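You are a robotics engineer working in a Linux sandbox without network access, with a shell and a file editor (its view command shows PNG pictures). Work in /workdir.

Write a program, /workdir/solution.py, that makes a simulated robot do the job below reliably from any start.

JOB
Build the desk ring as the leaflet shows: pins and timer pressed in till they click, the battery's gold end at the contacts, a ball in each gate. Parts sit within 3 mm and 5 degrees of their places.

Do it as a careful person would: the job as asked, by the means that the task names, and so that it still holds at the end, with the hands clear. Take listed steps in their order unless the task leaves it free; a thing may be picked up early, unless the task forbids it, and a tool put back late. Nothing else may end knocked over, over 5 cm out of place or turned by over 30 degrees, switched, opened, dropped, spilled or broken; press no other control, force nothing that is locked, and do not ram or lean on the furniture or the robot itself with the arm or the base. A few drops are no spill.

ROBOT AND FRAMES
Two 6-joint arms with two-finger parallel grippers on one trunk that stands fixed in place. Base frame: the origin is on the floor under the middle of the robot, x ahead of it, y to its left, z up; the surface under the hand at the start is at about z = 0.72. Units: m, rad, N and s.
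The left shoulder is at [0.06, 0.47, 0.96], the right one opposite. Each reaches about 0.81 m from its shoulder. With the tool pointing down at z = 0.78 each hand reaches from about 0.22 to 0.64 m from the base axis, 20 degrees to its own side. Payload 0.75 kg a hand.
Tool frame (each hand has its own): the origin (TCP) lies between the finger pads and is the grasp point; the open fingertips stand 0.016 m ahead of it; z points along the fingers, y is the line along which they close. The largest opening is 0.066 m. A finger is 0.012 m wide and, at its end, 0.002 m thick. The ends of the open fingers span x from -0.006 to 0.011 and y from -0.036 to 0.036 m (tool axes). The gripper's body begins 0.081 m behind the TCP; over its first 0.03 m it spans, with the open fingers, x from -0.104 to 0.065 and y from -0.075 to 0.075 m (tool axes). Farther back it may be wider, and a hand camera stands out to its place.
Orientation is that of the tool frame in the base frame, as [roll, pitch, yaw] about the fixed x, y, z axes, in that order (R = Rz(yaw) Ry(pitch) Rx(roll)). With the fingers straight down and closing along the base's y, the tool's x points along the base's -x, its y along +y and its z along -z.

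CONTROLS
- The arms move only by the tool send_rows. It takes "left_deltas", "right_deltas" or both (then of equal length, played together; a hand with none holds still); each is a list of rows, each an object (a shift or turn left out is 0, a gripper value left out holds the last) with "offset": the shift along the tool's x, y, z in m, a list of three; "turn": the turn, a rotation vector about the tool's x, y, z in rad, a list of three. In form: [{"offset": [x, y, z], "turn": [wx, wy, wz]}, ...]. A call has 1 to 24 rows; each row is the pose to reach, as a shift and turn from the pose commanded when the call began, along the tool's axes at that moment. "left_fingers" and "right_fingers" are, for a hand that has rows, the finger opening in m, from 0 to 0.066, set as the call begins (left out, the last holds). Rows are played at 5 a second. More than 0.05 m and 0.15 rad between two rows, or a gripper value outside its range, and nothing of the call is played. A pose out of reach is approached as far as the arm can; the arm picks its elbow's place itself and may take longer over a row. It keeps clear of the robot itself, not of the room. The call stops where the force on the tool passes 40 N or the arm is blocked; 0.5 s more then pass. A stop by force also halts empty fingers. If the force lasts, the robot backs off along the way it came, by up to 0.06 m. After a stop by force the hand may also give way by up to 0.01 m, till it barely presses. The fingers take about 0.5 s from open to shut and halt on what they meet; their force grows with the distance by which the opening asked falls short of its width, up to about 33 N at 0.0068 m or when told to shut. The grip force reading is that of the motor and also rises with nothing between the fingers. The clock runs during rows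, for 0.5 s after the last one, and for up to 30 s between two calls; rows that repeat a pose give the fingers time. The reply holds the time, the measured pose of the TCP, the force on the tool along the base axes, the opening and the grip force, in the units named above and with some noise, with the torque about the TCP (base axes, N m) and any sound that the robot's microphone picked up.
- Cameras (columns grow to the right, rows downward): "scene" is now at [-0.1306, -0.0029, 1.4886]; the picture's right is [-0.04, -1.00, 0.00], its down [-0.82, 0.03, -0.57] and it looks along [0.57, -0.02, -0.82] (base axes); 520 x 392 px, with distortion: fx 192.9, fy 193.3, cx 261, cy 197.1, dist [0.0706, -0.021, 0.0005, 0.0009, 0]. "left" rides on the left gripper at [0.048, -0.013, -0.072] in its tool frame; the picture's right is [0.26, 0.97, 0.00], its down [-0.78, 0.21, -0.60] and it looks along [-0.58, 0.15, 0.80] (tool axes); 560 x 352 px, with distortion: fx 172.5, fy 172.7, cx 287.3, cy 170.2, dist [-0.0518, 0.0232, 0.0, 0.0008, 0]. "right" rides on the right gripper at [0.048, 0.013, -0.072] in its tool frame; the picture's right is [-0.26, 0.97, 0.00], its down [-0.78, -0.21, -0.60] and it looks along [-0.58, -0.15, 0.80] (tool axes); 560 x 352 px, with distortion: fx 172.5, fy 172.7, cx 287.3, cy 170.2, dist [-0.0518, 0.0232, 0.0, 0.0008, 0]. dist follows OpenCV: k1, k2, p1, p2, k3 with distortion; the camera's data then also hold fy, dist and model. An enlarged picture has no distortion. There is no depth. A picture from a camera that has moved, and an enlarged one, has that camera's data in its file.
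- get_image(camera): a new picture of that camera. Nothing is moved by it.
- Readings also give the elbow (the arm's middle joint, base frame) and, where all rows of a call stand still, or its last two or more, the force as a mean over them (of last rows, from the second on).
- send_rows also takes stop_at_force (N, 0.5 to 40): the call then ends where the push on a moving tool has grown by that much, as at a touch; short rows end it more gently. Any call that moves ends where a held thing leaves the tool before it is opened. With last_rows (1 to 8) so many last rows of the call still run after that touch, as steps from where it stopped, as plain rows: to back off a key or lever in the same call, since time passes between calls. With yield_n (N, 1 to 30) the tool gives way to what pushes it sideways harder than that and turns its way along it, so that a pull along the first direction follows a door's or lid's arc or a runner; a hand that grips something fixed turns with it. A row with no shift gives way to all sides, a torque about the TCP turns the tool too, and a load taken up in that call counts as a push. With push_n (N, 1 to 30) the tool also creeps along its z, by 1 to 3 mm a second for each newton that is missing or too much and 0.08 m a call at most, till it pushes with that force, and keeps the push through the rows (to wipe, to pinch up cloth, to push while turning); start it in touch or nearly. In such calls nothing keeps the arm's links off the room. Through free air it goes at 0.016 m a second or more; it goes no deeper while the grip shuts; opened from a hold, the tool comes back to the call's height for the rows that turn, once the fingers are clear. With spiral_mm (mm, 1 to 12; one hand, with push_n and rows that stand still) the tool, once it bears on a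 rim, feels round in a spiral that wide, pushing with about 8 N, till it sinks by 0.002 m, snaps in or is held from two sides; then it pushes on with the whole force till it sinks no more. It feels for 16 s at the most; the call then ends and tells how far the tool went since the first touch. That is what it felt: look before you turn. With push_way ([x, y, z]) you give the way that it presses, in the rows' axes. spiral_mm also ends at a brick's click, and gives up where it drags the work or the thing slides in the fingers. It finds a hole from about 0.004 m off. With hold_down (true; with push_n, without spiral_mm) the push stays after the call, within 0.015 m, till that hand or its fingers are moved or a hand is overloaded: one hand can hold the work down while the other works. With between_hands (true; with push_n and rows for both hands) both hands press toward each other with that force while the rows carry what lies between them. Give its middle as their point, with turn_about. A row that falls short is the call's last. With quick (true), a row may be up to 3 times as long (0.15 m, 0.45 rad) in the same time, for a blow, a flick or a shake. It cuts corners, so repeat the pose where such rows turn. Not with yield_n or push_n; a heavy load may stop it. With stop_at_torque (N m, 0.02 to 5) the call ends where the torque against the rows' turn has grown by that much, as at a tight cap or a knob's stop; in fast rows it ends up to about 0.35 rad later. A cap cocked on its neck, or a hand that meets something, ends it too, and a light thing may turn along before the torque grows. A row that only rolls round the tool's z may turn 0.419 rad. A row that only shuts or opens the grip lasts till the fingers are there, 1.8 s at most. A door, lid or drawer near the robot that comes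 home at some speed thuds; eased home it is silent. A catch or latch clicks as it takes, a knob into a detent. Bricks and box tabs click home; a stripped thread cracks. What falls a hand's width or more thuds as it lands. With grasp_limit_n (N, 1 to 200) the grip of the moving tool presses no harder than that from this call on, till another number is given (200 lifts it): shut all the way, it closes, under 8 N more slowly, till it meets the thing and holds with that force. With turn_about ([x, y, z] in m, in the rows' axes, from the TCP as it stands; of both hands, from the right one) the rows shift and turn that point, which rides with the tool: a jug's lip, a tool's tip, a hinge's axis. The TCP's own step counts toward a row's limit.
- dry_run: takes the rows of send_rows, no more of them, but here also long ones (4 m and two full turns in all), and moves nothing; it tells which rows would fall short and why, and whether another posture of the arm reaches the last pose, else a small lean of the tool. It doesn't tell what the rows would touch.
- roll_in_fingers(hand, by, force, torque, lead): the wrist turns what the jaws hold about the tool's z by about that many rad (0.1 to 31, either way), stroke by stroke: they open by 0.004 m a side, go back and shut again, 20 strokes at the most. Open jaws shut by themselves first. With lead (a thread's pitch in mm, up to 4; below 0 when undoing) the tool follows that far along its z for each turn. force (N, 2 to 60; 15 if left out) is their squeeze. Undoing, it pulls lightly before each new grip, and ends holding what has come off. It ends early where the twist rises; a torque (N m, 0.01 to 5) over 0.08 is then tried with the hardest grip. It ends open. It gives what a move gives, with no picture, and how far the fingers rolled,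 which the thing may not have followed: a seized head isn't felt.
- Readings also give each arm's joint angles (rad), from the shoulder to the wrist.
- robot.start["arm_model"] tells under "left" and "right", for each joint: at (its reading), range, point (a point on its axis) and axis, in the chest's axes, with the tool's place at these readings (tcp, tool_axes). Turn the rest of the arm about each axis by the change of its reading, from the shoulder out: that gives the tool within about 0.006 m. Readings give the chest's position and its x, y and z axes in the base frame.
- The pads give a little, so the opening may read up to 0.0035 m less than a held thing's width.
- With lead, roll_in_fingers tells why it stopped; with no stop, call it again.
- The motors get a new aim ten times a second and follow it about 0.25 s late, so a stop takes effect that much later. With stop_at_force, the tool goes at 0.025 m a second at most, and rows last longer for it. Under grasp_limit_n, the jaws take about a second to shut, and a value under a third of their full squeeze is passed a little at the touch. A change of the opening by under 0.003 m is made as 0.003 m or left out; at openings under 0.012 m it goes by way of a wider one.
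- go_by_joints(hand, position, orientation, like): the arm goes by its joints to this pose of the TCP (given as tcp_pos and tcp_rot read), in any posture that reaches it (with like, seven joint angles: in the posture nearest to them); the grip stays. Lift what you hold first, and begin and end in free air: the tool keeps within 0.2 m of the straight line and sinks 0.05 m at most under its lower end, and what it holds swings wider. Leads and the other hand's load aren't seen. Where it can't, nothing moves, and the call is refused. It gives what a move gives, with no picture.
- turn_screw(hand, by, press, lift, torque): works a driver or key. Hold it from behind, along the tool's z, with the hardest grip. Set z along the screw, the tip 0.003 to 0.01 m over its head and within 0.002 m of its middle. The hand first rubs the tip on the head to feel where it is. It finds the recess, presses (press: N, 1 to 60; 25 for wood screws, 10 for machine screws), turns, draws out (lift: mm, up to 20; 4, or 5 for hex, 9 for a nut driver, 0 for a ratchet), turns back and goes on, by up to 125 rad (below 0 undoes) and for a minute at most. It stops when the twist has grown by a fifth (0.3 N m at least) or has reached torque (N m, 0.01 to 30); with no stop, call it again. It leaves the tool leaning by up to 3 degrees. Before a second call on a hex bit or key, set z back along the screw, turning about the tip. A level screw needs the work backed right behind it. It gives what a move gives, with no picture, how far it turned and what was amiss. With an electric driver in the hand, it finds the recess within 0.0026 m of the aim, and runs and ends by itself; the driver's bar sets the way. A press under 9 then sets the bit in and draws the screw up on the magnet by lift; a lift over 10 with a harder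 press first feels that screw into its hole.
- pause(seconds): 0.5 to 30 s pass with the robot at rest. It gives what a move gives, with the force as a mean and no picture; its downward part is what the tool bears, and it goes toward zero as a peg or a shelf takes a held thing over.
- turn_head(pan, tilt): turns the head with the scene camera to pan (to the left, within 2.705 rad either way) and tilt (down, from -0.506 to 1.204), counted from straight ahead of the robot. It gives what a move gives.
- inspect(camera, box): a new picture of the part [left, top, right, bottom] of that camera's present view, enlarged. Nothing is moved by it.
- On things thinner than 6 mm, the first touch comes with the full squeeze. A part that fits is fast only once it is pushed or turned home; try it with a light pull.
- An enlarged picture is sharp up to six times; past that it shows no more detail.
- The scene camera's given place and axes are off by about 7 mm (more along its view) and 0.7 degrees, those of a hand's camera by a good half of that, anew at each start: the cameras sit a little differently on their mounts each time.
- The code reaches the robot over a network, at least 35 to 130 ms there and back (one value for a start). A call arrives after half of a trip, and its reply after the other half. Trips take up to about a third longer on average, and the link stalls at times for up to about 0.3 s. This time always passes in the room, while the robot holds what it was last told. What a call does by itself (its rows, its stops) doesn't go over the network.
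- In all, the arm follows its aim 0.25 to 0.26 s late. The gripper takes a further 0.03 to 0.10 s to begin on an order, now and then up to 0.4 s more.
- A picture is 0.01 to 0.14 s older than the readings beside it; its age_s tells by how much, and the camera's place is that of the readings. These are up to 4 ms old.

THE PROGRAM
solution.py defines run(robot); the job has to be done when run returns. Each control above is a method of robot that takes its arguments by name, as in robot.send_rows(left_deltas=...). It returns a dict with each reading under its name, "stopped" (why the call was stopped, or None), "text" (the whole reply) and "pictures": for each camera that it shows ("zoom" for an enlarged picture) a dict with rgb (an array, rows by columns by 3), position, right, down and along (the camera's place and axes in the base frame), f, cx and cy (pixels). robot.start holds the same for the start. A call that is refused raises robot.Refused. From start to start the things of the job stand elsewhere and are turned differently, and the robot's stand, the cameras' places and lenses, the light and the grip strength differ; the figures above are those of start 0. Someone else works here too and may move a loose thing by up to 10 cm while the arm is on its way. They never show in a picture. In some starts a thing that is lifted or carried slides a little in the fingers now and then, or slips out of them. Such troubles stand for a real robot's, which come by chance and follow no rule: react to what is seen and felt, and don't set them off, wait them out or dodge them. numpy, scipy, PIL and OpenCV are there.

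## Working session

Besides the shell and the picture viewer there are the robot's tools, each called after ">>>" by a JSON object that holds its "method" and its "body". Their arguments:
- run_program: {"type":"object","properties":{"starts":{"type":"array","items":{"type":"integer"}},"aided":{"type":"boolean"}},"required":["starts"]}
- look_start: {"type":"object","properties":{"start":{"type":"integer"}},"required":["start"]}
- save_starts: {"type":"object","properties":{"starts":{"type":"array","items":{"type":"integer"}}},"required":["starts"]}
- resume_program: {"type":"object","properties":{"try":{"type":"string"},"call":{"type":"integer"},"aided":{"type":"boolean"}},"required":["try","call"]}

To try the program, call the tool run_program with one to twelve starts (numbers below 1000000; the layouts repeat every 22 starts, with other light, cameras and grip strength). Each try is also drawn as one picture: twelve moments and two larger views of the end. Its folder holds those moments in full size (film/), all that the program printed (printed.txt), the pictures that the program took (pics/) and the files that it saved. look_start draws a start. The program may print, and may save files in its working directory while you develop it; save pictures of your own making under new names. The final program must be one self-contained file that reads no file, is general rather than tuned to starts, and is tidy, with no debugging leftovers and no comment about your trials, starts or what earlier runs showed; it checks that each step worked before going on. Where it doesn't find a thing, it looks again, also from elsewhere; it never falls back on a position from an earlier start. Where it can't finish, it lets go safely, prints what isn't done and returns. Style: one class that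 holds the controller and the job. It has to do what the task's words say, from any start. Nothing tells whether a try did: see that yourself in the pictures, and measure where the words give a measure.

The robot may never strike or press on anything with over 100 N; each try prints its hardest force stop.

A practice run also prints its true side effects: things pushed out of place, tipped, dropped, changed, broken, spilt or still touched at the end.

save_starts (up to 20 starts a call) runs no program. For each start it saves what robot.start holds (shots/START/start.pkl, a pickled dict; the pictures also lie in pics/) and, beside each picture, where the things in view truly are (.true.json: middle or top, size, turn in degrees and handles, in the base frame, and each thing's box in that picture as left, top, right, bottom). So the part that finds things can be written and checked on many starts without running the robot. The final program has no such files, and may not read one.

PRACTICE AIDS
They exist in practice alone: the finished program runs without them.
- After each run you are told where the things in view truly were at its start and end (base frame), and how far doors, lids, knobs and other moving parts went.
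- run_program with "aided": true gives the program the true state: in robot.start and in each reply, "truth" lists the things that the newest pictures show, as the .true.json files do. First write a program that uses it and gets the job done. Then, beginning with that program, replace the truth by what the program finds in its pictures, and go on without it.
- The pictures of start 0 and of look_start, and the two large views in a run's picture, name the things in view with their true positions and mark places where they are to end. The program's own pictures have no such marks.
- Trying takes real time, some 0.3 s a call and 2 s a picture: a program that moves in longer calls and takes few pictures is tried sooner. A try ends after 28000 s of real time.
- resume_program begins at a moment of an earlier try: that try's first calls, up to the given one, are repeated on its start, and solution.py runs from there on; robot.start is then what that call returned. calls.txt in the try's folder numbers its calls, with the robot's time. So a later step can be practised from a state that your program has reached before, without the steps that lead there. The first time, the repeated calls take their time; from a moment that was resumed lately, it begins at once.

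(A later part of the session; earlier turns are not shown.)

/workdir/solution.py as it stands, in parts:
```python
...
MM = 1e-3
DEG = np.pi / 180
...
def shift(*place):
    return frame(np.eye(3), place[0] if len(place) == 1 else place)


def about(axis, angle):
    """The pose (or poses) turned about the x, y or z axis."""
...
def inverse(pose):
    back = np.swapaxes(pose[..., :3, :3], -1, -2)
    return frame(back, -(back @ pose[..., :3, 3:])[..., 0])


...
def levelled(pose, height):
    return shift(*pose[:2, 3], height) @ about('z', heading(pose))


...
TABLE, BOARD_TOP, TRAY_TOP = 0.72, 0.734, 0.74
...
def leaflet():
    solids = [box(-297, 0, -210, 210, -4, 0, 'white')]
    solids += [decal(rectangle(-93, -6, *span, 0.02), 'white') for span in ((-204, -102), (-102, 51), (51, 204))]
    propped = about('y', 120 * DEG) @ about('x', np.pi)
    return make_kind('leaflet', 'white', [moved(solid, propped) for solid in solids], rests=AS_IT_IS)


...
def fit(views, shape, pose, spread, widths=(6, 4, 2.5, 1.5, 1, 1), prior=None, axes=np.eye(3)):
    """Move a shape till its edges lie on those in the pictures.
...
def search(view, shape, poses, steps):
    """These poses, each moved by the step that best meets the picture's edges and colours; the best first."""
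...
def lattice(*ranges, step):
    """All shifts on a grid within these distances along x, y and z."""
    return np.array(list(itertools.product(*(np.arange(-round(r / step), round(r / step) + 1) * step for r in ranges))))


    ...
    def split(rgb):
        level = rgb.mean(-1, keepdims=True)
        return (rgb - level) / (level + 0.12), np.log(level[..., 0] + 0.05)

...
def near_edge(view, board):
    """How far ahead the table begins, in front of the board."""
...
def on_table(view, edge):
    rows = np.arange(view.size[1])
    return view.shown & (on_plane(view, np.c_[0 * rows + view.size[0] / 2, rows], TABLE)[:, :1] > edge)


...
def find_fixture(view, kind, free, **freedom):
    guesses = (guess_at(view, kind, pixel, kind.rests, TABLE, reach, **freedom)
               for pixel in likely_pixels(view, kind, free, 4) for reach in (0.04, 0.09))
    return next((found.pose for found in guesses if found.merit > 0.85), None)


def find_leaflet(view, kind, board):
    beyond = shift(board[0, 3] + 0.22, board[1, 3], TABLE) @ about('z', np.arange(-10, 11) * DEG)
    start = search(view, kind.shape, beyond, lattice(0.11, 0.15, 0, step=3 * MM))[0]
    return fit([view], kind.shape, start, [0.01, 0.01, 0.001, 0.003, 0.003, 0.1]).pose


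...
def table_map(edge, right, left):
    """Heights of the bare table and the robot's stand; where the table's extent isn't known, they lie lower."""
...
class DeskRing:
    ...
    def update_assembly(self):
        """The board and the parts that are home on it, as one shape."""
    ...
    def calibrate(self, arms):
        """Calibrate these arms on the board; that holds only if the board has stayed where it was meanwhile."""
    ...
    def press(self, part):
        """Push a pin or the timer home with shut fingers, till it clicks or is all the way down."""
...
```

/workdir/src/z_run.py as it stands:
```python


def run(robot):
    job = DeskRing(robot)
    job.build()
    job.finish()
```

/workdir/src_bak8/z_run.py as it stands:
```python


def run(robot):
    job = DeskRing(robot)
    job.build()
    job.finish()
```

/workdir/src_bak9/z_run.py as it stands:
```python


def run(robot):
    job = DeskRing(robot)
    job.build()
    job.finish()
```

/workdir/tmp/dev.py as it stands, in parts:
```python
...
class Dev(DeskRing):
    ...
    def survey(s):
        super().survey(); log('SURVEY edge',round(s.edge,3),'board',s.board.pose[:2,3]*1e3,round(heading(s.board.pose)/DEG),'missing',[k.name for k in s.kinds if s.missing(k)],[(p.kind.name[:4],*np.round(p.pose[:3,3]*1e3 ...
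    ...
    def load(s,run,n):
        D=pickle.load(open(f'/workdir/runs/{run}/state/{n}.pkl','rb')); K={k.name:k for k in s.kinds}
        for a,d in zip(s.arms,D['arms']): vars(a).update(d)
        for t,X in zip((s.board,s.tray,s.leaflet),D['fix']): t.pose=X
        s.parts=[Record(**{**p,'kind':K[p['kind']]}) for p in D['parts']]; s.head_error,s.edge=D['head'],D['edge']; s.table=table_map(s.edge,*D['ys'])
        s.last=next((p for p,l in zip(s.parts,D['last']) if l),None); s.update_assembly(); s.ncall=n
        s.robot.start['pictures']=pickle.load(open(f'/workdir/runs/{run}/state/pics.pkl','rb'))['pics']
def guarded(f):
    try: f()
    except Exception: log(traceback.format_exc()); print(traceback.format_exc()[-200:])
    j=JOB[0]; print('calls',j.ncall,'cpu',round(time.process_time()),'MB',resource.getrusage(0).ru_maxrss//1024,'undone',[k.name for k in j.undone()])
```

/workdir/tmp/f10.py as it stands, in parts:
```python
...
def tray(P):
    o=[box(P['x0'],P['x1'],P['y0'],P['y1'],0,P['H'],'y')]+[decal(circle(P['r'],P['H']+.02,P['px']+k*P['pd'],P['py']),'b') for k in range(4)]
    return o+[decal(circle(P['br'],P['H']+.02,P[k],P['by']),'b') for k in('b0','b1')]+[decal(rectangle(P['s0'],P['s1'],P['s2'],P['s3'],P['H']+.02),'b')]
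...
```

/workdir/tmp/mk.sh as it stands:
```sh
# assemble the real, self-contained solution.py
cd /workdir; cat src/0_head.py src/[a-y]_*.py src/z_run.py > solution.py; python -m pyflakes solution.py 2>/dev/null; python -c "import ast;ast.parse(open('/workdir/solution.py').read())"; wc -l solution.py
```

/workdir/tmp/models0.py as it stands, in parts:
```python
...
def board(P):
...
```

```bash
cd /workdir && ls runs/042_start146/ runs/044_start310; python - <<'EOF'
import json,glob
L=[l.split() for l in open('/workdir/runs/042_start146/calls.txt')]
t0=0; out=[]
for n,t,_,c in L:
    t=float(t); out.append((int(n),c,t-t0)); t0=t
line=''
for n,c,d in out[290:470]:
    tag={'send_rows':'S','go_by_joints':'J','inspect':'i','get_image':'g','turn_head':'H'}[c]
    if tag=='i' and line and line.split()[-1][0] in 'SJ': print(line); line=''
    if not line: line=f'{n}: '
    line+=f'{tag}{d:.1f} ' if tag in 'SJ' else tag+' '
print(line)
EOF
sed -n 296,345p runs/041_start1000/log.txt | cut -c1-150; sed -n '/^def make_kit/,/^def told_pose/p' solution.py
```

```text
runs/042_start146/:
calls.txt
film
film.png
pics
printed.txt
solution.py

runs/044_start310:
calls.txt
end_truth.json
film
film.png
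pics
printed.txt
solution.py
291: g S14.2 S1.8 
294: i g S4.5 S1.3 S2.0 S5.5 S2.7 
301: i g S2.8 S2.1 S6.7 
306: i g S2.5 S1.8 
310: i g S13.4 S1.3 J0.8 
315: i g S4.1 S1.4 S1.7 S5.5 S2.0 
322: i g S3.1 S1.8 S1.3 S1.8 
328: i g S14.3 S0.8 S5.4 S0.7 
334: i g S3.7 S1.6 S2.6 S1.3 S1.8 S3.6 
342: i g S2.4 S2.0 S1.3 S1.8 
348: i g S12.2 S1.7 
352: i g S3.5 S1.4 S1.7 S5.5 S1.9 
359: i g S2.6 S2.2 
363: i g S2.0 S1.8 
367: i g S4.9 S5.4 S1.2 
372: i g S5.7 S1.7 S1.2 S1.1 S1.8 S5.6 S2.2 
381: i g S5.6 S2.0 S1.1 S1.2 S1.5 S4.8 S4.0 
390: i g S3.3 S2.0 S1.1 S1.2 S1.2 S1.1 S1.1 S1.2 S1.7 S4.0 
402: i g S3.1 S2.0 S1.1 S1.2 S1.5 S5.6 S3.0 
411: i g S3.2 S1.8 S1.6 S2.6 
417: i g S2.3 S1.7 S1.4 S1.7 
423: i g S6.0 S1.2 
427: i g S2.8 S1.9 S1.5 S5.4 S3.2 
434: i g S2.5 S2.1 S1.4 S1.5 S1.8 
441: i g S6.1 S0.8 S2.8 
446: i g S2.9 S1.4 S1.5 S5.7 S0.7 
453: i g S2.9 S1.8 S3.7 S1.6 S1.7 
460: i g S7.7 S1.0 J0.8 S4.7 
466: i g S3.0 S1.4 S1.9 
[340 126s]   line let_go [-0.6  0.4 -4.1][ 0.2 -0.1 -0.1] F [ 6.  -2.3 -2.5] w25.7 
[342 126s]   fit#125 > pin q0.81 n148 [ 0.2 -0.4  1. ][-0.1 -0.4  8. ]
[342 126s]   fit#126 fixture board q0.77 n557 [ 0.3 -0.4  1.1][-0.2 -0.1  0. ]
[342 126s] PUT pin seat 1 [0.1 0.2 8.8][ 0.9  0.7 -6.9]
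[344 127s]   travel left [552.4  90.5 820.3] [ 1.6 -0.5 -0.2][-0.3 -0.1  0.1]
[346 127s]   fit#127 > pin q0.73 n134 [ 0.4  1.1 -0.2][-0.2  0.  -8. ]
[346 127s]   fit#128 fixture board q0.70 n468 [0.3 1.5 0.3][-0.1 -0.1  0. ]
[347 127s]   line approach [-1.1  0.6 -2.2][0.2 0.4 0.2] F [-1.   0.8  2.3] w0.0 
[348 127s]   line press [-0.1 -0.7  2. ][-0.3 -0.1  0. ] F [-2.   1.4  8.9] w0.0 [-0. -0. -2.]
[349 127s]   bear 4 [-0.5  0.1  8.5][-0.1 -0.1 -0. ] F [-0.5 -0.3 11.9]
[350 127s]   !! send_rows False heard: snap
[350 127s]   bear 8 [-1.4  1.2  3.6][ 0.1  0.2 -0.2] F [ 2.  -1.  19.5]
[351 127s]   line press [-1.1  0.9 -5.4][ 0.5  0.5 -0.1] F [-0.9  0.5 -2. ] w0.0 
[353 128s]   travel left [ 300.  600. 1030.] [ 1.4  0.6 -5.4][-0.4  0.6  0. ]
[354 128s]   travel right [ 353.3 -106.4  820.5] [-1.1  2.1 -1.4][-0.1  0.1 -0.1]
[356 128s]   fit#129 > pin q0.74 n148 [-1.3  2.   0.1][ 0.3 -0.   4.9]
[356 129s]   fit#130 fixture board q0.65 n606 [-0.8  2.2  0.6][ 0.2 -0.2 -0.2]
[357 129s]   line approach [1.3 0.8 0.7][-0.2  0.  -0.1] F [0.7 0.2 2.2] w0.0 
[358 129s]   line press [ 0.9  0.6 -0.2][-0.1 -0.1 -0.1] F [1.8 1.9 6.5] w0.0 [-0. -0. -2.]
[359 129s]   bear 4 [1.  1.  6.5][ 0.3 -0.4 -0.1] F [ 2.   2.2 11.8]
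[360 129s]   !! send_rows False heard: snap
[360 129s]   bear 8 [0.6 0.  2.1][ 0.  -0.3  0. ] F [ 2.4  3.4 16.8]
[361 129s]   line press [ 0.4 -0.9 -3.9][-0.3  0.  -0.1] F [ 0.4 -0.3 -2.1] w0.0 
[362 129s]   travel right [ 300. -600. 1030.] [ 2.5  1.  -5.6][0.3 0.9 0.1]
[363 129s]   travel left [356.4  97.2 820. ] [ 0.4 -2.   2. ][-0.1  0.   0.1]
[365 129s]   fit#131 > pin q0.82 n148 [ 0.4 -3.4  0.3][-0.2 -0.7  1.7]
[365 130s]   fit#132 fixture board q0.64 n553 [ 0.8 -3.2  0.8][ 0.1 -0.   0.1]
[366 130s]   line approach [0.1 0.4 0.4][-0.1 -0.1  0.1] F [-0.3 -1.1  1.9] w0.0 
[367 130s]   line press [ 0.5 -0.2 -0.5][-0.1 -0.1  0.1] F [ 3.4 -2.1  7.3] w0.0 [-0. -0. -2.]
[368 130s]   bear 4 [ 0.8 -0.4  5.2][-0.3 -0.3  0.1] F [ 2.9 -2.7 11. ]
[369 130s]   !! send_rows False heard: snap
[369 130s]   bear 8 [0.3 0.6 1. ][-0.  -0.2  0.1] F [ 3.6 -2.2 13.8]
[370 130s]   line press [-0.4  0.4 -3.5][ 0.4  0.3 -0.1] F [ 0.5  0.2 -1.6] w0.0 
[371 130s]   travel left [ 300.  600. 1030.] [ 0.8  0.1 -4.5][-0.5  0.9 -0.2]
[373 130s]   travel right [ 550.9 -114.1  819.7] [-2.4  0.1 -2. ][-0.3  0.1  0.3]
[375 131s]   fit#133 > pin q0.62 n144 [-0.1 -0.1  0. ][-1.4 -0.8  3.5]
[375 131s]   fit#134 fixture board q0.70 n578 [-1.  -0.   0.8][0.3 0.3 0.3]
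[376 131s]   line approach [-3.  -1.  -4.8][-0.6  0.5  0.2] F [-6.3 -3.4  1.8] w0.0 
[377 131s]   line approach [-0.8 -0.4 -5.6][-0.3  0.4  0. ] F [ 0.4 -0.1 -2.4] w0.0 
[378 131s]   line approach [-0.7  1.1 -1.7][-0.1 -0.1  0.2] F [ 0.8 -0.3  1.3] w0.0 
[379 131s]   line press [0.6 0.5 0.1][ 0.1 -0.2 -0. ] F [0.3 0.1 7.3] w0.0 [-0. -0. -2.]
[380 131s]   bear 4 [-0.3  0.2  6.5][ 0.1 -0.1 -0.1] F [ 1.8 -0.4 12.9]
[381 131s]   !! send_rows False heard: snap
[381 131s]   bear 8 [-1.5 -0.7  2.8][-0.2  0.3  0. ] F [-0.9 -1.5 17.5]
[382 131s]   line press [-0.3 -0.5 -4.8][-0.3  0.6  0. ] F [-0.9  0.6 -2.4] w0.0 
[382 131s] LEG timer right cost 1.8 from [ 369.1 -348.3  720. ] tilt 15 w 46.0 hold [ 0.  -3.2 28.1] skew [0. 0. 0.] to [485.8  -9.5 736.3]
[383 131s]   travel right [ 372.3 -348.6  808. ] [ 0.8 -0.1 -2.1][-0.1  0.1 -0.2]
[385 131s]   fit#135 > timer q0.87 n232 [-1.6  1.1 -0.2][ 0.2 -0.6  0.3]
[385 132s]   fit#136 neighbours tray q0.86 n342 [-1.4  0.8  0. ][0.2 0.2 0.2]
[386 132s]   line approach [2.8 0.7 1.8][ 0.3 -0.5  0.1] F [-0.3  0.   1.6] w60.0 
def make_kit():
    """The kinds of things: board, tray, leaflet, and the parts in the order of the leaflet's steps."""
    return ring_board(), parts_tray(), leaflet(), [
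        coil_block(), gate_block(), ring_curve('grey', CORNERS[::2]), ring_curve('green', CORNERS[1::2]),
        ring_pin(), lap_timer(), battery_pack(), runner_ball()]


# ---------------------------------------------------------------- pictures

def told_pose(picture):
```

```bash
cd /workdir && grep -l "bear 2[048]" runs/0[2-4]*/log.txt | while read f; do echo "== $f"; grep -n -B7 -A4 "bear 2[0]" $f | cut -c1-140 | head -40; done | tail -120; for d in runs/042_* runs/043_*; do python - $d <<'EOF'
import sys,re
L=[l.split() for l in open(sys.argv[1]+'/calls.txt')]
t0=0; s=[]
for n,t,_,c in L:
    t=float(t); s.append((int(n),c,t-t0)); t0=t
out=[];k=0
while k<len(s):
    j=k
    while j<len(s) and s[j][1]=='send_rows' and 0.95<s[j][2]<1.32: j+=1
    if j-k>=3: out.append((s[k][0],j-k))
    k=max(j,k+1)
print(sys.argv[1],out)
EOF
done
```

```text
== runs/026_start36/log.txt
378-[423 194s]   line approach [ 1.1 -1.1  0.5][-0.   0.1  0.1] F [1.1 1.4 1.2] w0.0 
379-[424 194s]   line press [-1.5 -0.2 -1. ][-0.1  0.1  0.1] F [ 0.1  2.  12.2] w0.0 [-0. -0. -2.]
380-[425 194s]   bear 4 [-1.5  0.   6.2][-0.1  0.   0.2] F [ 0.1 -0.3 14.6]
381-[426 194s]   bear 8 [-2.4  0.2  5.7][-0.2  0.2  0.2] F [-5.  -3.3 16.8]
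382-[427 194s]   bear 12 [-2.9  1.2  4.8][-0.1  0.1  0.2] F [-0.1  3.4 25.6]
383-[428 194s]   bear 16 [-3.2  1.6  4.6][-0.2 -0.   0.2] F [-2.2  1.  29. ]
384-[429 194s]   !! send_rows False heard: snap
385:[429 194s]   bear 20 [-1.7 -1.7  1.9][-0.2  0.1  0.4] F [ 3.3  3.6 30.8]
386-[430 194s]   line press [-1.4 -2.2 -4.3][-0.6  0.3 -0.2] F [-0.9 -0.9 -2.1] w0.0 
387-[432 194s]   travel right [272.3 -93.3 818.9] [-0.7  1.2 -1.7][-0.2 -0.  -0.1]
388-[434 195s]   fit#156 > pin q0.62 n148 [-0.2  1.4 -0.3][ 0.2 -0.1 -3.3]
389-[434 195s]   fit#157 fixture board q0.65 n467 [-0.6  1.3 -1.1][-0.2  0.1  0.1]
== runs/027_start29/log.txt
462-[463 206s]   line approach [ 0.5  0.7 -0.4][ 0.  -0.1  0.3] F [ 0.4 -0.3  1.2] w0.0 
463-[464 206s]   line press [1.  0.5 0.4][ 0.1 -0.2 -0. ] F [-0.1  1.8  7.1] w0.0 [-0. -0. -2.]
464-[465 206s]   bear 4 [1.3 2.  8. ][ 0.1 -0.1  0.1] F [-1.4  3.2 13. ]
465-[466 206s]   bear 8 [2.6 2.8 7.5][ 0.1 -0.3  0.3] F [ 2.9  2.1 19.7]
466-[467 206s]   bear 12 [3.1 3.2 6.9][-0.  -0.4  0.3] F [ 1.7  1.7 23.6]
467-[468 206s]   bear 16 [3.1 3.5 6.5][ 0.  -0.5  0.3] F [ 0.   2.2 27.3]
468-[469 206s]   !! send_rows False heard: snap
469:[469 206s]   bear 20 [0.5 2.  2.8][-0.1  0.   0.1] F [ 3.9 -1.7 29.6]
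470-[470 206s]   line press [-1.3  0.3 -3.2][0.1 0.3 0.1] F [ 0.3  0.  -1.2] w0.0 
471-[472 206s]   travel left [ 300.  600. 1030.] [ 1.6  0.9 -4.1][-0.2  1.   0.1]
472-[473 206s]   travel right [ 283.8 -116.4  821. ] [-1.2  0.  -1.9][ 0.2  0.4 -0.4]
473-[475 207s]   fit#204 > pin q0.76 n148 [ 1.2  1.4 -0.5][0.2 0.1 2.5]
== runs/027_start30/log.txt
352-[392 148s]   fit#130 fixture board q0.66 n645 [ 3.6  3.6 -0.2][-0.1 -0.3  0.1]
353-[393 148s]   line approach [-0.4 -0.7 -1.9][-0.4  0.1 -0.2] F [-0.4  0.6  1.6] w0.0 
354-[394 148s]   line press [ 0.2 -0.9 -0.4][-0.1  0.  -0.2] F [-0.1 -1.9  8. ] w0.0 [-0. -0. -2.]
355-[395 148s]   bear 4 [ 2.2 -1.3  6.7][ 0.  -0.1 -0.3] F [ 0.6 -2.2 13.5]
356-[396 148s]   bear 8 [ 4.  -1.9  6. ][ 0.  -0.2  0. ] F [ 1.5 -2.6 19. ]
357-[397 148s]   bear 12 [ 4.7 -2.3  5.8][-0.1 -0.3  0. ] F [ 1.4 -2.4 23.4]
358-[398 148s]   bear 16 [ 5.3 -2.2  5.5][ 0.1 -0.5 -0.1] F [ 1.5 -4.1 28.6]
359:[399 148s]   bear 20 [ 5.7 -2.4  5.3][ 0.1 -0.5 -0.1] F [ 1.8 -5.2 33.8]
360-[400 148s]   line press [-0.3 -0.1 -4.7][-0.2  0.2 -0.2] F [-0.1  0.3 -1.7] w0.0 
361-[400 148s] TROUBLE the pin did not click 
362-[401 148s]   travel right [ 300. -600. 1030.] [-1.4  1.3 -6.8][0.3 0.7 0.2]
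363-[412 152s] SURVEY edge 0.256 board [388.1 -84.8] -1 missing [] [('batt', 313, 290, 720), ('time', 346, -523, 720), ('ball', 324, -263, 7
== runs/031_start46/log.txt
412-[487 212s]   fit#157 fixture board q0.67 n621 [-1.7  2.6 -0.7][ 0.2  0.1 -0.4]
413-[488 212s]   line approach [1.2 0.1 2. ][ 0.  -0.2  0.1] F [-0.6 -0.3  1. ] w0.0 
414-[489 212s]   line press [-0.5  0.3  2.9][0.3 0.  0.1] F [-5.8 -3.1  9.9] w0.0 [-0. -0. -2.]
415-[490 212s]   bear 4 [-0.4  0.6 10. ][ 0.3 -0.1  0. ] F [ 0.6  1.1 12.9]
416-[491 212s]   bear 8 [-2.4  0.4  8.2][0.  0.2 0.1] F [-4.2 -2.7 19.5]
417-[492 212s]   bear 12 [-2.6  0.9  8. ][0.  0.2 0.2] F [-4.9 -2.5 24.2]
418-[493 212s]   bear 16 [-3.2  0.9  7.4][-0.1  0.4  0.2] F [-10.2  -7.   29.1]
419:[494 212s]   bear 20 [-3.6  1.1  7.1][-0.1  0.4  0.4] F [-8.3 -3.2 34.7]
420-[495 212s]   line press [-0.3 -1.8 -6.2][-0.8  0.4  0.2] F [ 0.  -0.6 -1.6] w0.0 
421-[495 212s] TROUBLE the pin did not click 
422-[496 212s]   travel right [ 300. -600. 1030.] [ 0.5  0.5 -5.5][0.4 0.8 0.2]
423-[507 221s] SURVEY edge 0.345 board [458.6  90.3] -90 missing [] [('pin', 558, -8, 731), ('pin', 357, 191, 732), ('pin', 558, 192, 732), 
== runs/037_start72/log.txt
67-[420 24s]   fit#23 fixture board q0.76 n475 [ 0.9 -2.2  0.9][-0.   0.2  0.2]
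68-[421 24s]   line approach [-1.8  1.2 -1.8][0.2 0.4 0.2] F [-0.7  1.1  0.8] w0.0 
69-[422 24s]   line press [-1.7 -1.4  0.5][-0.2  0.1 -0.1] F [ 1.5 -3.2 11.7] w0.0 [-0. -0. -2.]
70-[423 24s]   bear 4 [-1.8 -1.8  8.5][-0.2  0.1 -0.3] F [-4.   0.5 13. ]
71-[424 24s]   bear 8 [-3.  -1.7  7.6][-0.3  0.2 -0.1] F [-5.5  1.2 17.8]
72-[425 24s]   bear 12 [-4.1 -2.5  6.8][-0.1  0.3 -0.2] F [-7.3  2.  23. ]
73-[426 24s]   bear 16 [-4.7 -2.9  6.2][-0.2  0.4 -0.3] F [-6.6 -0.9 29.2]
74:[427 24s]   bear 20 [-5.6 -2.9  5.4][-0.1  0.5 -0.5] F [-8.4  0.6 34.1]
75-[428 24s]   line press [-2.3  0.5 -4.4][-0.   0.4  0.2] F [-0.5 -0.5 -2.4] w0.0 
76-[428 24s] TROUBLE the pin did not click 
77-[430 24s]   travel left [ 300.  600. 1030.] [ 1.5  1.2 -5.1][-0.4  0.9  0.1]
78-[441 27s] SURVEY edge 0.278 board [406.2 -58.7] -91 missing [] [('batt', 331, 412, 720), ('time', 383, -469, 726), ('pin', 509, 39, 733),
== runs/039_start119/log.txt
342-[379 154s]   line approach [0.3 0.5 0.6][ 0.  -0.2  0.1] F [0.7 0.3 1.8] w0.0 
343-[380 154s]   line press [0.3 1.1 1.1][ 0.2 -0.2 -0.1] F [3.  1.8 8.2] w0.0 [-0. -0. -2.]
344-[381 154s]   bear 4 [-0.6  1.3  7.7][-0.1 -0.2  0.1] F [ 1.5  2.8 13.4]
345-[382 154s]   bear 8 [-0.9  1.6  7.3][ 0.1 -0.2 -0. ] F [-1.5  0.7 18.5]
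346-[383 154s]   bear 12 [-2.5  1.6  6.4][-0.1  0.   0.3] F [-3.8 -0.4 24.6]
347-[384 154s]   bear 16 [-2.8  1.4  6.1][-0.1  0.1  0.3] F [-4.4 -0.7 28.7]
348-[385 154s]   !! send_rows False heard: snap
349:[385 154s]   bear 20 [-1.1 -0.1  3.6][ 0.  -0.1  0.2] F [-1.7  1.9 27.6]
350-[386 154s]   line press [-1.1 -1.3 -7.8][-0.4  0.3 -0.3] F [-0.8 -0.4 -3.2] w0.0 
351-[388 154s]   travel right [ 349.8 -108.1  821. ] [-0.6 -1.1 -3.7][-0.5  0.4 -0. ]
352-[390 155s]   fit#141 > pin q0.65 n148 [-0.7  4.  -0.9][ 0.3  0.4 -2. ]
353-[390 155s]   fit#142 fixture board q0.67 n429 [-1.   3.3 -1. ][-0.   0.  -0.2]
--
363-[400 157s]   fit#144 fixture board q0.51 n489 [ 0.3 -1.3  0.6][-0.1 -0.   0. ]
364-[401 157s]   line approach [0.3 1.  0.2][ 0.2 -0.2  0. ] F [ 1.5 -1.5  0.1] w0.0 
365-[402 157s]   line press [-0.7 -0.2  1. ][0.1 0.  0. ] F [-3.6  1.9  5.8] w0.0 [-0. -0. -2.]
366-[403 157s]   bear 4 [-1.2 -0.8  7.1][-0.1  0.2 -0.1] F [-6.4  2.3 13.3]
367-[404 157s]   bear 8 [-1.8 -3.1  5.5][-0.2  0.1 -0.3] F [-0.5 -3.7 20.1]
368-[405 157s]   bear 12 [-3.1 -2.6  5. ][-0.   0.3 -0.3] F [-1.4 -2.1 24.4]
369-[406 157s]   bear 16 [-3.9 -2.6  4.5][-0.1  0.4 -0.2] F [-6.1  1.2 26.7]
370:[407 157s]   bear 20 [-4.1 -2.7  3.9][-0.   0.6 -0.2] F [-9.5  3.3 31. ]
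371-[408 157s]   bear 24 [-4.1 -2.7  3.5][-0.   0.7 -0.2] F [-5.5  0.6 38.8]
372-[409 157s]   !! send_rows False heard: snap
373-[409 157s]   line press [-1.4  0.2 -5.8][0.3 0.4 0. ] F [ 0.3  0.8 -2.6] w0.0 
374-[409 157s] TROUBLE the pin did not click 
--
379-[425 162s]   fit#146 fixture board q0.58 n492 [ 0.2 -0.2 -0.4][-0.  -0.1  0.2]
380-[426 162s]   line approach [-0.9  0.5 -0.2][-0.   0.   0.1] F [ 1.6 -0.7  1.3] w0.0 
381-[427 162s]   line press [-0.3  0.1  0.7][ 0.  -0.1 -0. ] F [-0.8  1.   8.3] w0.0 [-0. -0. -2.]
382-[428 162s]   bear 4 [-0.6  0.3  2.8][ 0.2 -0.1  0. ] F [ 1.5 -1.5 12. ]
383-[429 162s]   bear 8 [-0.5  0.3  2.6][ 0.2 -0.1  0. ] F [ 0.2  0.  17.7]
384-[430 162s]   bear 12 [-0.5  0.3  2.4][ 0.2 -0.1  0. ] F [ 1.3  0.2 23.5]
385-[431 162s]   bear 16 [-0.5  0.3  2.3][ 0.2 -0.1  0. ] F [ 3.6 -3.  29.9]
386:[432 162s]   bear 20 [-0.4  0.6  1.9][-0.   0.1  0. ] F [ 2.7 -1.5 35.8]
387-[433 162s]   line press [-0.6  0.9 -6.7][0.3 0.4 0.3] F [ 0.  -0.2 -2.2] w0.0 
388-[433 162s] TROUBLE the pin did not click 
389-[434 162s]   travel left [ 300.  600. 1030.] [ 2.6 -0.8 -5.2][-0.4  0.9  0.2]
390-[445 168s] SURVEY edge 0.337 board [449.  -4.] -89 missing [] [('pin', 548, 99, 726), ('batt', 368, 300, 720), ('time', 369, -425, 720),
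--
393-[449 172s]   fit#148 fixture board q0.57 n518 [-0.7 -0.1  0.8][-0.2  0.2 -0.4]
runs/042_start136 [(415, 3)]
runs/042_start140 [(395, 4)]
runs/042_start146 [(394, 6)]
runs/042_start20 [(371, 5)]
runs/042_start21 []
runs/043_start203 [(336, 3), (356, 3)]
runs/043_start310 [(385, 4), (439, 5)]
runs/043_start415 []
runs/043_start522 [(388, 3)]
runs/043_start608 []
```

```bash
cd /workdir && cat > tmp/check146.py <<'EOF'
exec(open('/workdir/tmp/dev.py').read())
class Probe(Dev):
    def get_bearings(s, view):
        s.parts=[Record(kind=k,seat=n,home=True,pose=None,examined=True) for k in s.kinds[:5] for n in range(len(k.seats))]
        s.update_assembly()
        B=search(view,s.assembly,shift(.374,.019,BOARD_TOP)@about('z',(-90+np.arange(-2,3))*DEG),lattice(0.03,0.03,0,step=2*MM))[0]
        B=fit([view],s.assembly,B,(0.01,0.01,0.012,0.012,0.012,0.1),(3,2,1.5,1,1)).pose
        s.board.pose=levelled(B,BOARD_TOP); error=s.board.pose@inverse(B); view.pose=error@view.pose
        s.edge=near_edge(view,s.board.pose)
        s.tray.pose=find_fixture(view,s.tray.kind,on_table(view,s.edge))
        s.leaflet.pose=find_leaflet(view,s.leaflet.kind,s.board.pose)
        s.head_error,s.table=error,table_map(s.edge,*s.board.pose[1,3]+np.array([-0.2,0.2]))
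        for p in s.parts: p.pose=s.board.pose@p.kind.seats[p.seat]
        s.pins=[p for p in s.parts if p.kind.name=='pin']
def pins(robot,tag):
    r=robot.inspect(camera='scene',box=[200,190,320,280])
    t=r.get('truth') or []; t=t.get('things',[]) if isinstance(t,dict) else t
    print(tag,[(x['centre'],x.get('tilt'),x.get('foot_top_z')) for x in t if x['name']=='ring pin'])
def run(robot):
    r=robot.start
    print([l for l in r['text'].split('\n') if 'heard' in l], r['left_tcp_pos'], r['right_tcp_pos'])
    h='left' if r['left_tcp_pos'][2]<r['right_tcp_pos'][2] else 'right'
    at=np.array(r[h+'_tcp_pos'])
    r=robot.send_rows(**{h+'_deltas':[{'offset':[0,0,-0.03*k]} for k in (1,2,3)]})
    pics={c:robot.get_image(camera=c)['pictures'][c] for c in ('scene','left','right')}
    robot.start.update(r); robot.start['pictures']=pics
    j=Probe(robot)
    def go():
        j.survey(); pins(robot,'before')
        j.calibrate(j.arms)
        for p in sorted(j.pins,key=lambda p:np.linalg.norm(p.pose[:2,3]-at[:2]))[:1]*2:
            p.home=False
            if not any(p is q for q in j.parts): j.parts.append(p)
            j.update_assembly()
            try: j.press(p)
            except RuntimeError as e: print(e)
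            print('pressed',p.pose[:3,3]*1e3,'clicked',j.clicked)
            j.survey(); pins(robot,'after')
    guarded(go)
EOF
cp tmp/check146.py solution.py; python - <<'EOF'
import json,glob
fs=sorted(glob.glob('/workdir/runs/042_start146/pics/*.json'),key=lambda f:int(f.split('/')[-1].split('_')[0]))
print(len(fs), json.load(open(fs[420])).keys())
EOF
```

```text
Traceback (most recent call last):
  File "<stdin>", line 3, in <module>
IndexError: list index out of range
```

>>> {"method": "resume_program", "body": {"try": "042_start146", "call": 400, "aided": true}}

```text
start 146: the program ran to its end; ended at 892 s after 107 calls; force stops 0; side effects: none; picture: runs/045_start146/film.png
truly, at the start (base frame, m): ring board middle [0.456, 0.013, 0.732], turned -88.0 degrees; coil block middle [0.702, -0.246, 0.743], turned -8.0 degrees; gate block middle [0.457, -0.183, 0.735], turned -53.0 degrees; coil block middle [0.456, -0.445, 0.743], turned 123.0 degrees; gate block middle [0.495, -0.303, 0.735], turned -124.0 degrees; grey ring curve middle [0.326, 0.247, 0.734], turned -88.0 degrees; green ring curve middle [0.431, 0.241, 0.734], turned -99.0 degrees; grey ring curve middle [0.547, 0.24, 0.734], turned -92.0 degrees; green ring curve middle [0.521, 0.409, 0.734], turned -72.0 degrees; runner ball middle [0.287, -0.126, 0.728], turned 97.0 degrees; runner ball middle [0.283, -0.211, 0.728], turned 95.0 degrees; battery pack middle [0.313, 0.396, 0.729], turned 78.0 degrees; ring pin middle [0.337, -0.14, 0.728], turned 133.0 degrees; ring pin middle [0.37, -0.233, 0.74], turned -90.0 degrees; ring pin middle [0.37, -0.281, 0.74], turned -90.0 degrees; ring pin middle [0.419, -0.259, 0.728], turned 161.0 degrees
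truly, at the end (base frame, m): ring board middle [0.374, 0.019, 0.732], turned -90.0 degrees; coil block middle [0.276, 0.018, 0.757], turned 90.0 degrees; gate block middle [0.374, -0.078, 0.749], turned -1.0 degrees; coil block middle [0.471, 0.02, 0.757], turned 91.0 degrees; gate block middle [0.373, 0.116, 0.749], turned -180.0 degrees; grey ring curve middle [0.293, 0.099, 0.748], turned 46.0 degrees; green ring curve middle [0.453, 0.1, 0.748], turned -45.0 degrees; grey ring curve middle [0.455, -0.061, 0.748], turned -135.0 degrees; green ring curve middle [0.293, -0.062, 0.748], turned 136.0 degrees; runner ball middle [0.287, -0.126, 0.728], turned 97.0 degrees; runner ball middle [0.283, -0.211, 0.728], turned 95.0 degrees; battery pack middle [0.313, 0.396, 0.729], turned 78.0 degrees; ring pin middle [0.474, 0.12, 0.748], turned 87.0 degrees; ring pin middle [0.475, -0.081, 0.742], turned 37.0 degrees; ring pin middle [0.274, -0.082, 0.742], turned 127.0 degrees; ring pin middle [0.272, 0.119, 0.742], turned -49.0 degrees
[] [0.2761, 0.1199, 0.8212] [0.3013, -0.6083, 1.0257]
before [([0.474, 0.12, 0.748], 1, [0.731, 0.764]), ([0.475, -0.081, 0.742], 1, [0.725, 0.759]), ([0.274, -0.083, 0.742], 1, [0.725, 0.758]), ([0.272, 0.119, 0.743], 1, [0.726, 0.759])]
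pressed [284.2 130.3 724.1] clicked False
after [([0.474, 0.12, 0.748], 1, [0.731, 0.764]), ([0.475, -0.081, 0.742], 1, [0.725, 0.759]), ([0.274, -0.083, 0.742], 1, [0.725, 0.758]), ([0.272, 0.119, 0.741], 0, [0.725, 0.758])]
pressed [283.9 130.1 724.1] clicked False
after [([0.474, 0.12, 0.748], 1, [0.731, 0.764]), ([0.475, -0.081, 0.742], 1, [0.725, 0.759]), ([0.274, -0.082, 0.742], 1, [0.725, 0.758]), ([0.272, 0.119, 0.742], 0, [0.725, 0.758])]
calls 100 cpu 35 MB 508 undone ['timer', 'battery', 'ball']
```

```bash
cd /workdir && cp tmp/solution_043.py solution.py && grep -n "bear\|snap\|press\|TROUBLE" runs/045_start146/log.txt | cut -c1-140; cmp solution.py runs/042_start146/solution.py && echo restored
```

```text
23:[59 29s]   line press [ 0.1 -0.4  1.3][-0.1 -0.  -0.1] F [-0.9  2.   8.1] w0.0 [-0. -0. -2.]
24:[60 29s]   bear 4 [-0.4  0.2  2.1][-0.   0.1 -0.2] F [ 1.2 -1.4 11.7]
25:[61 29s]   bear 8 [-0.3  0.2  2. ][-0.   0.1 -0.2] F [-0.1 -1.1 19.2]
26:[62 29s]   bear 12 [-0.3  0.4  2. ][ 0.1 -0.  -0.2] F [ 0.   1.6 23.1]
27:[63 29s]   bear 16 [-0.2  0.4  1.9][ 0.1 -0.  -0.2] F [ 0.8 -0.1 30.6]
28:[64 29s]   bear 20 [-0.1  0.6  1.8][ 0.1 -0.  -0.2] F [ 1.8 -0.5 36.5]
29:[65 29s]   line press [-0.6 -0.4 -3.4][0.4 0.5 0.1] F [-0.3  0.1 -2.2] w0.0 
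36:[82 33s]   line press [-0.  -0.6  1. ][-0.1  0.1 -0.2] F [ 1.1 -1.2 10.8] w0.0 [-0. -0. -2.]
37:[83 33s]   bear 4 [ 0.1 -0.5  2. ][-0.2 -0.1 -0.2] F [ 1.6 -3.5 16.6]
38:[84 33s]   bear 8 [-0.  -0.5  2. ][-0.2 -0.1 -0.2] F [ 1.2 -0.6 16.3]
39:[85 33s]   bear 12 [-0.  -0.4  2. ][-0.1 -0.1 -0.2] F [ 2.5 -4.  22.4]
40:[86 33s]   bear 16 [ 0.1 -0.3  1.9][-0.1 -0.1 -0.2] F [ 2.6 -3.3 30.6]
41:[87 33s]   bear 20 [ 0.1 -0.2  1.8][-0.1 -0.1 -0.2] F [ 1.3 -4.  32.7]
42:[88 33s]   line press [-1.9  1.2 -2.7][-0.   0.3  0.1] F [-0.2  0.5 -3.6] w0.0 
restored
```

View /workdir/tmp/m.png

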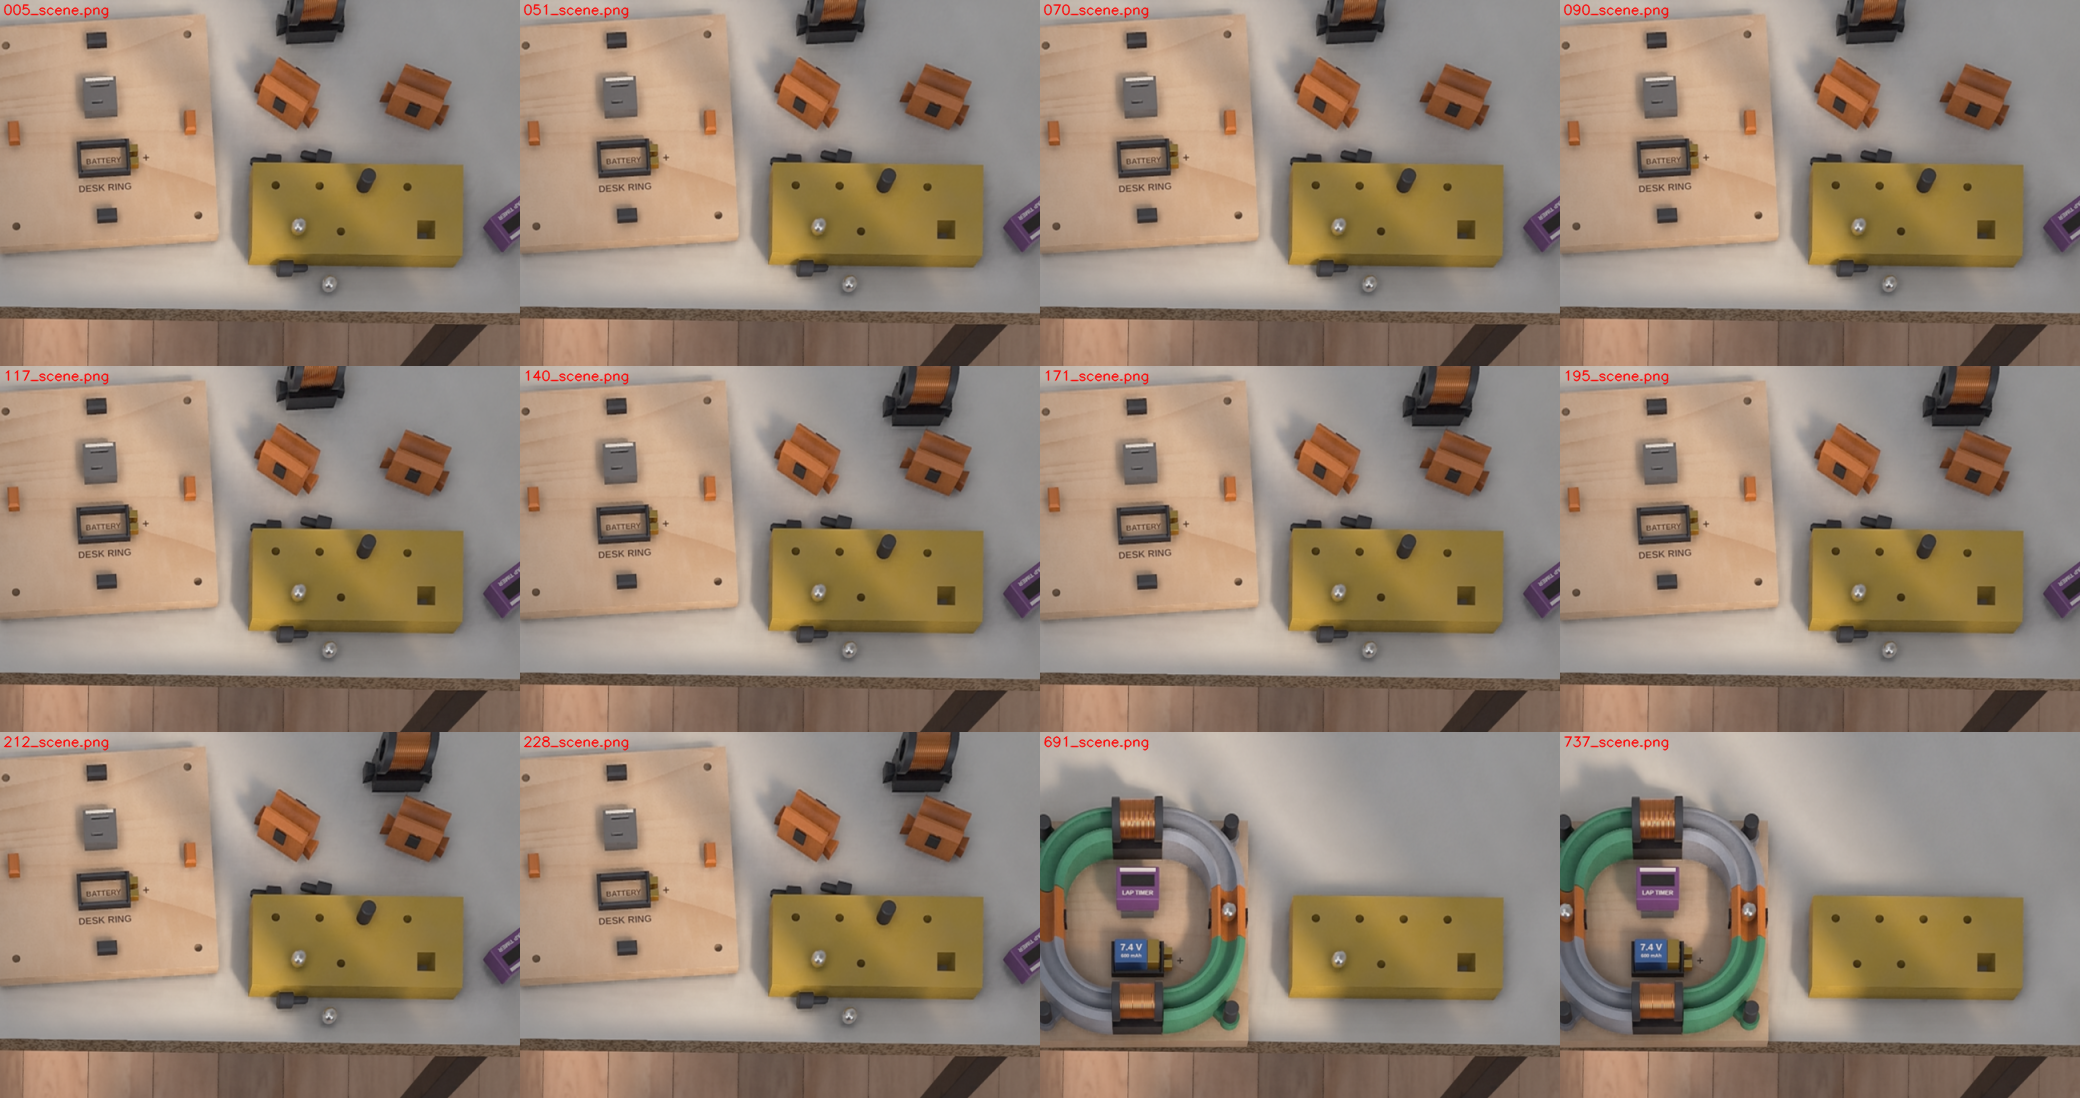

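View /workdir/tmp/m.png

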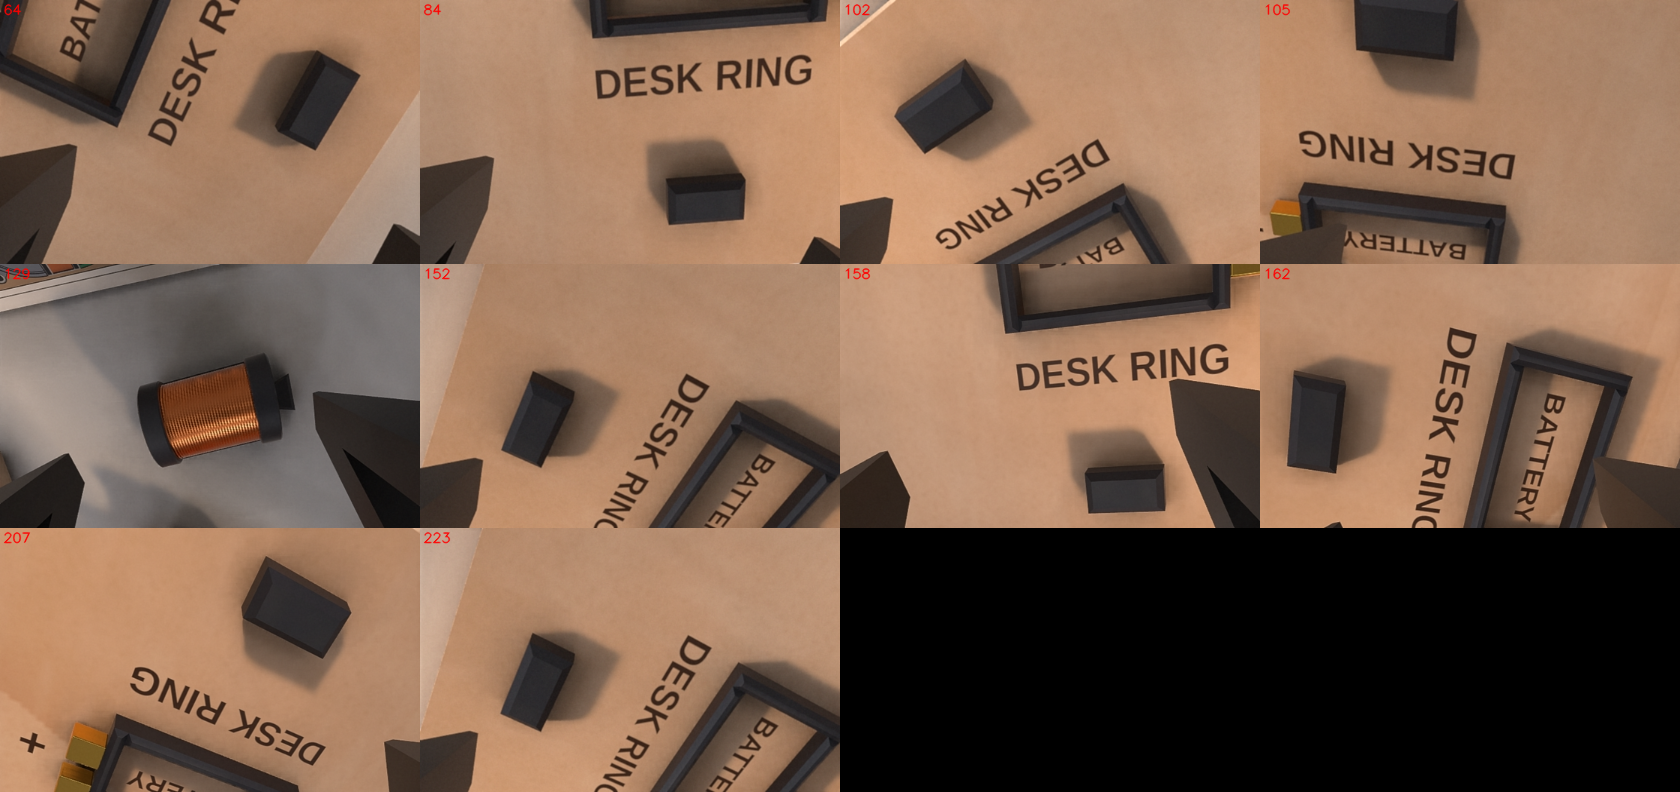

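View /workdir/tmp/m.png

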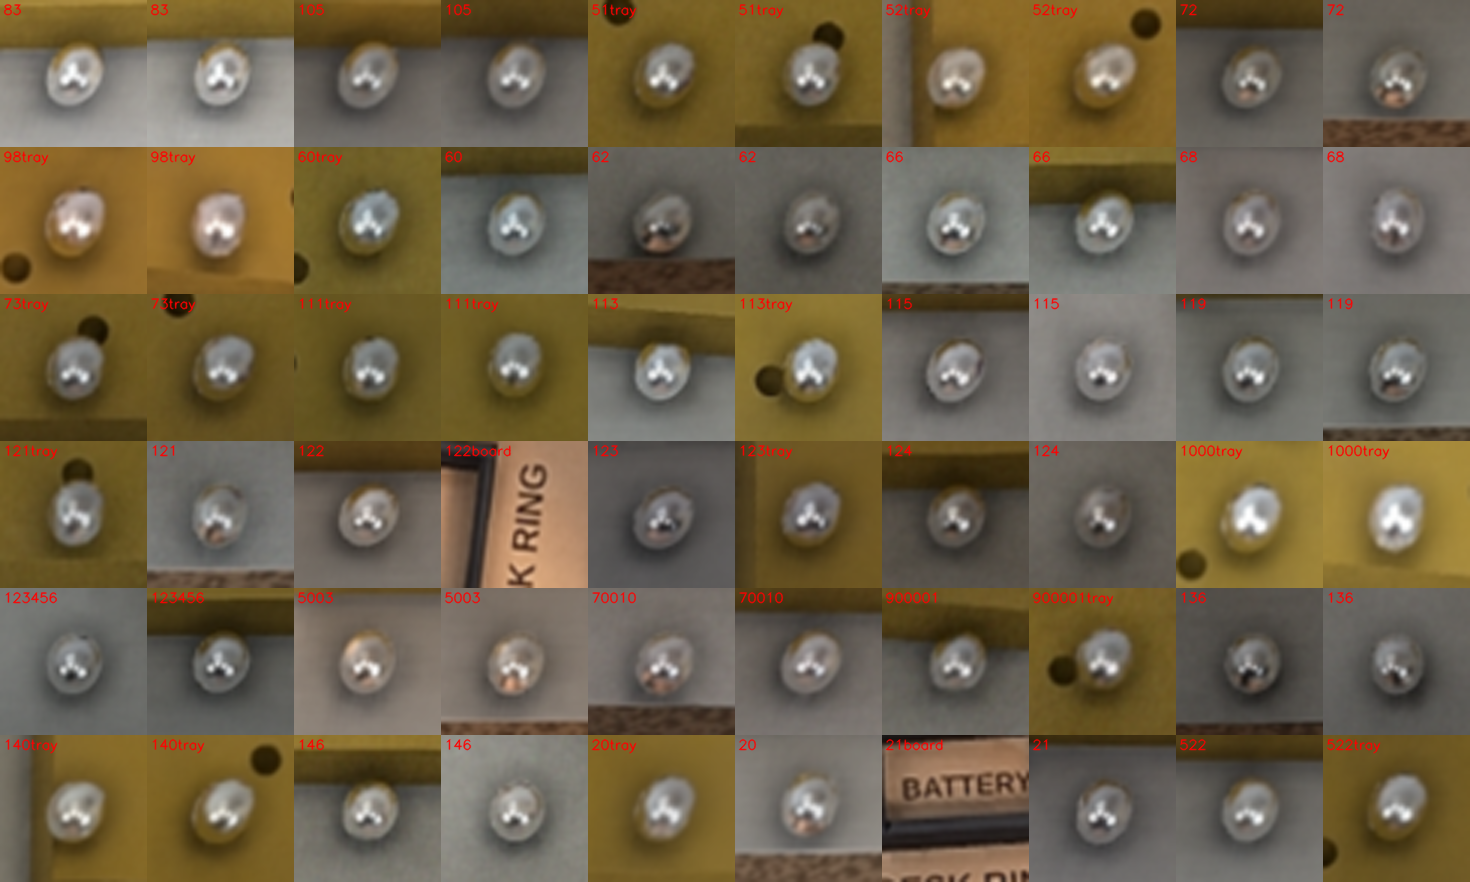

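```bash
cd /workdir && bash tmp/mk.sh && diff solution.py tmp/solution_043.py; python -c "import ast;ast.parse(open('solution.py').read())" && cp solution.py tmp/solution_046.py; python -c "print([n%22 for n in (719,813,934,1047,1162,1250,1371,1499,1528,1633)])"
```

```text
1953 solution.py
712,713c712
<     colourless = hue[..., 0] - hue[..., 2] < 0.08
<     glint = (level / around / 0.12 - 9.4).clip(0, 1) * (light > 0.15) * colourless * shown
---
>     glint = (level / around / 0.12 - 9.4).clip(0, 1) * (light > 0.15) * shown
[15, 21, 10, 13, 18, 18, 7, 3, 10, 5]
```

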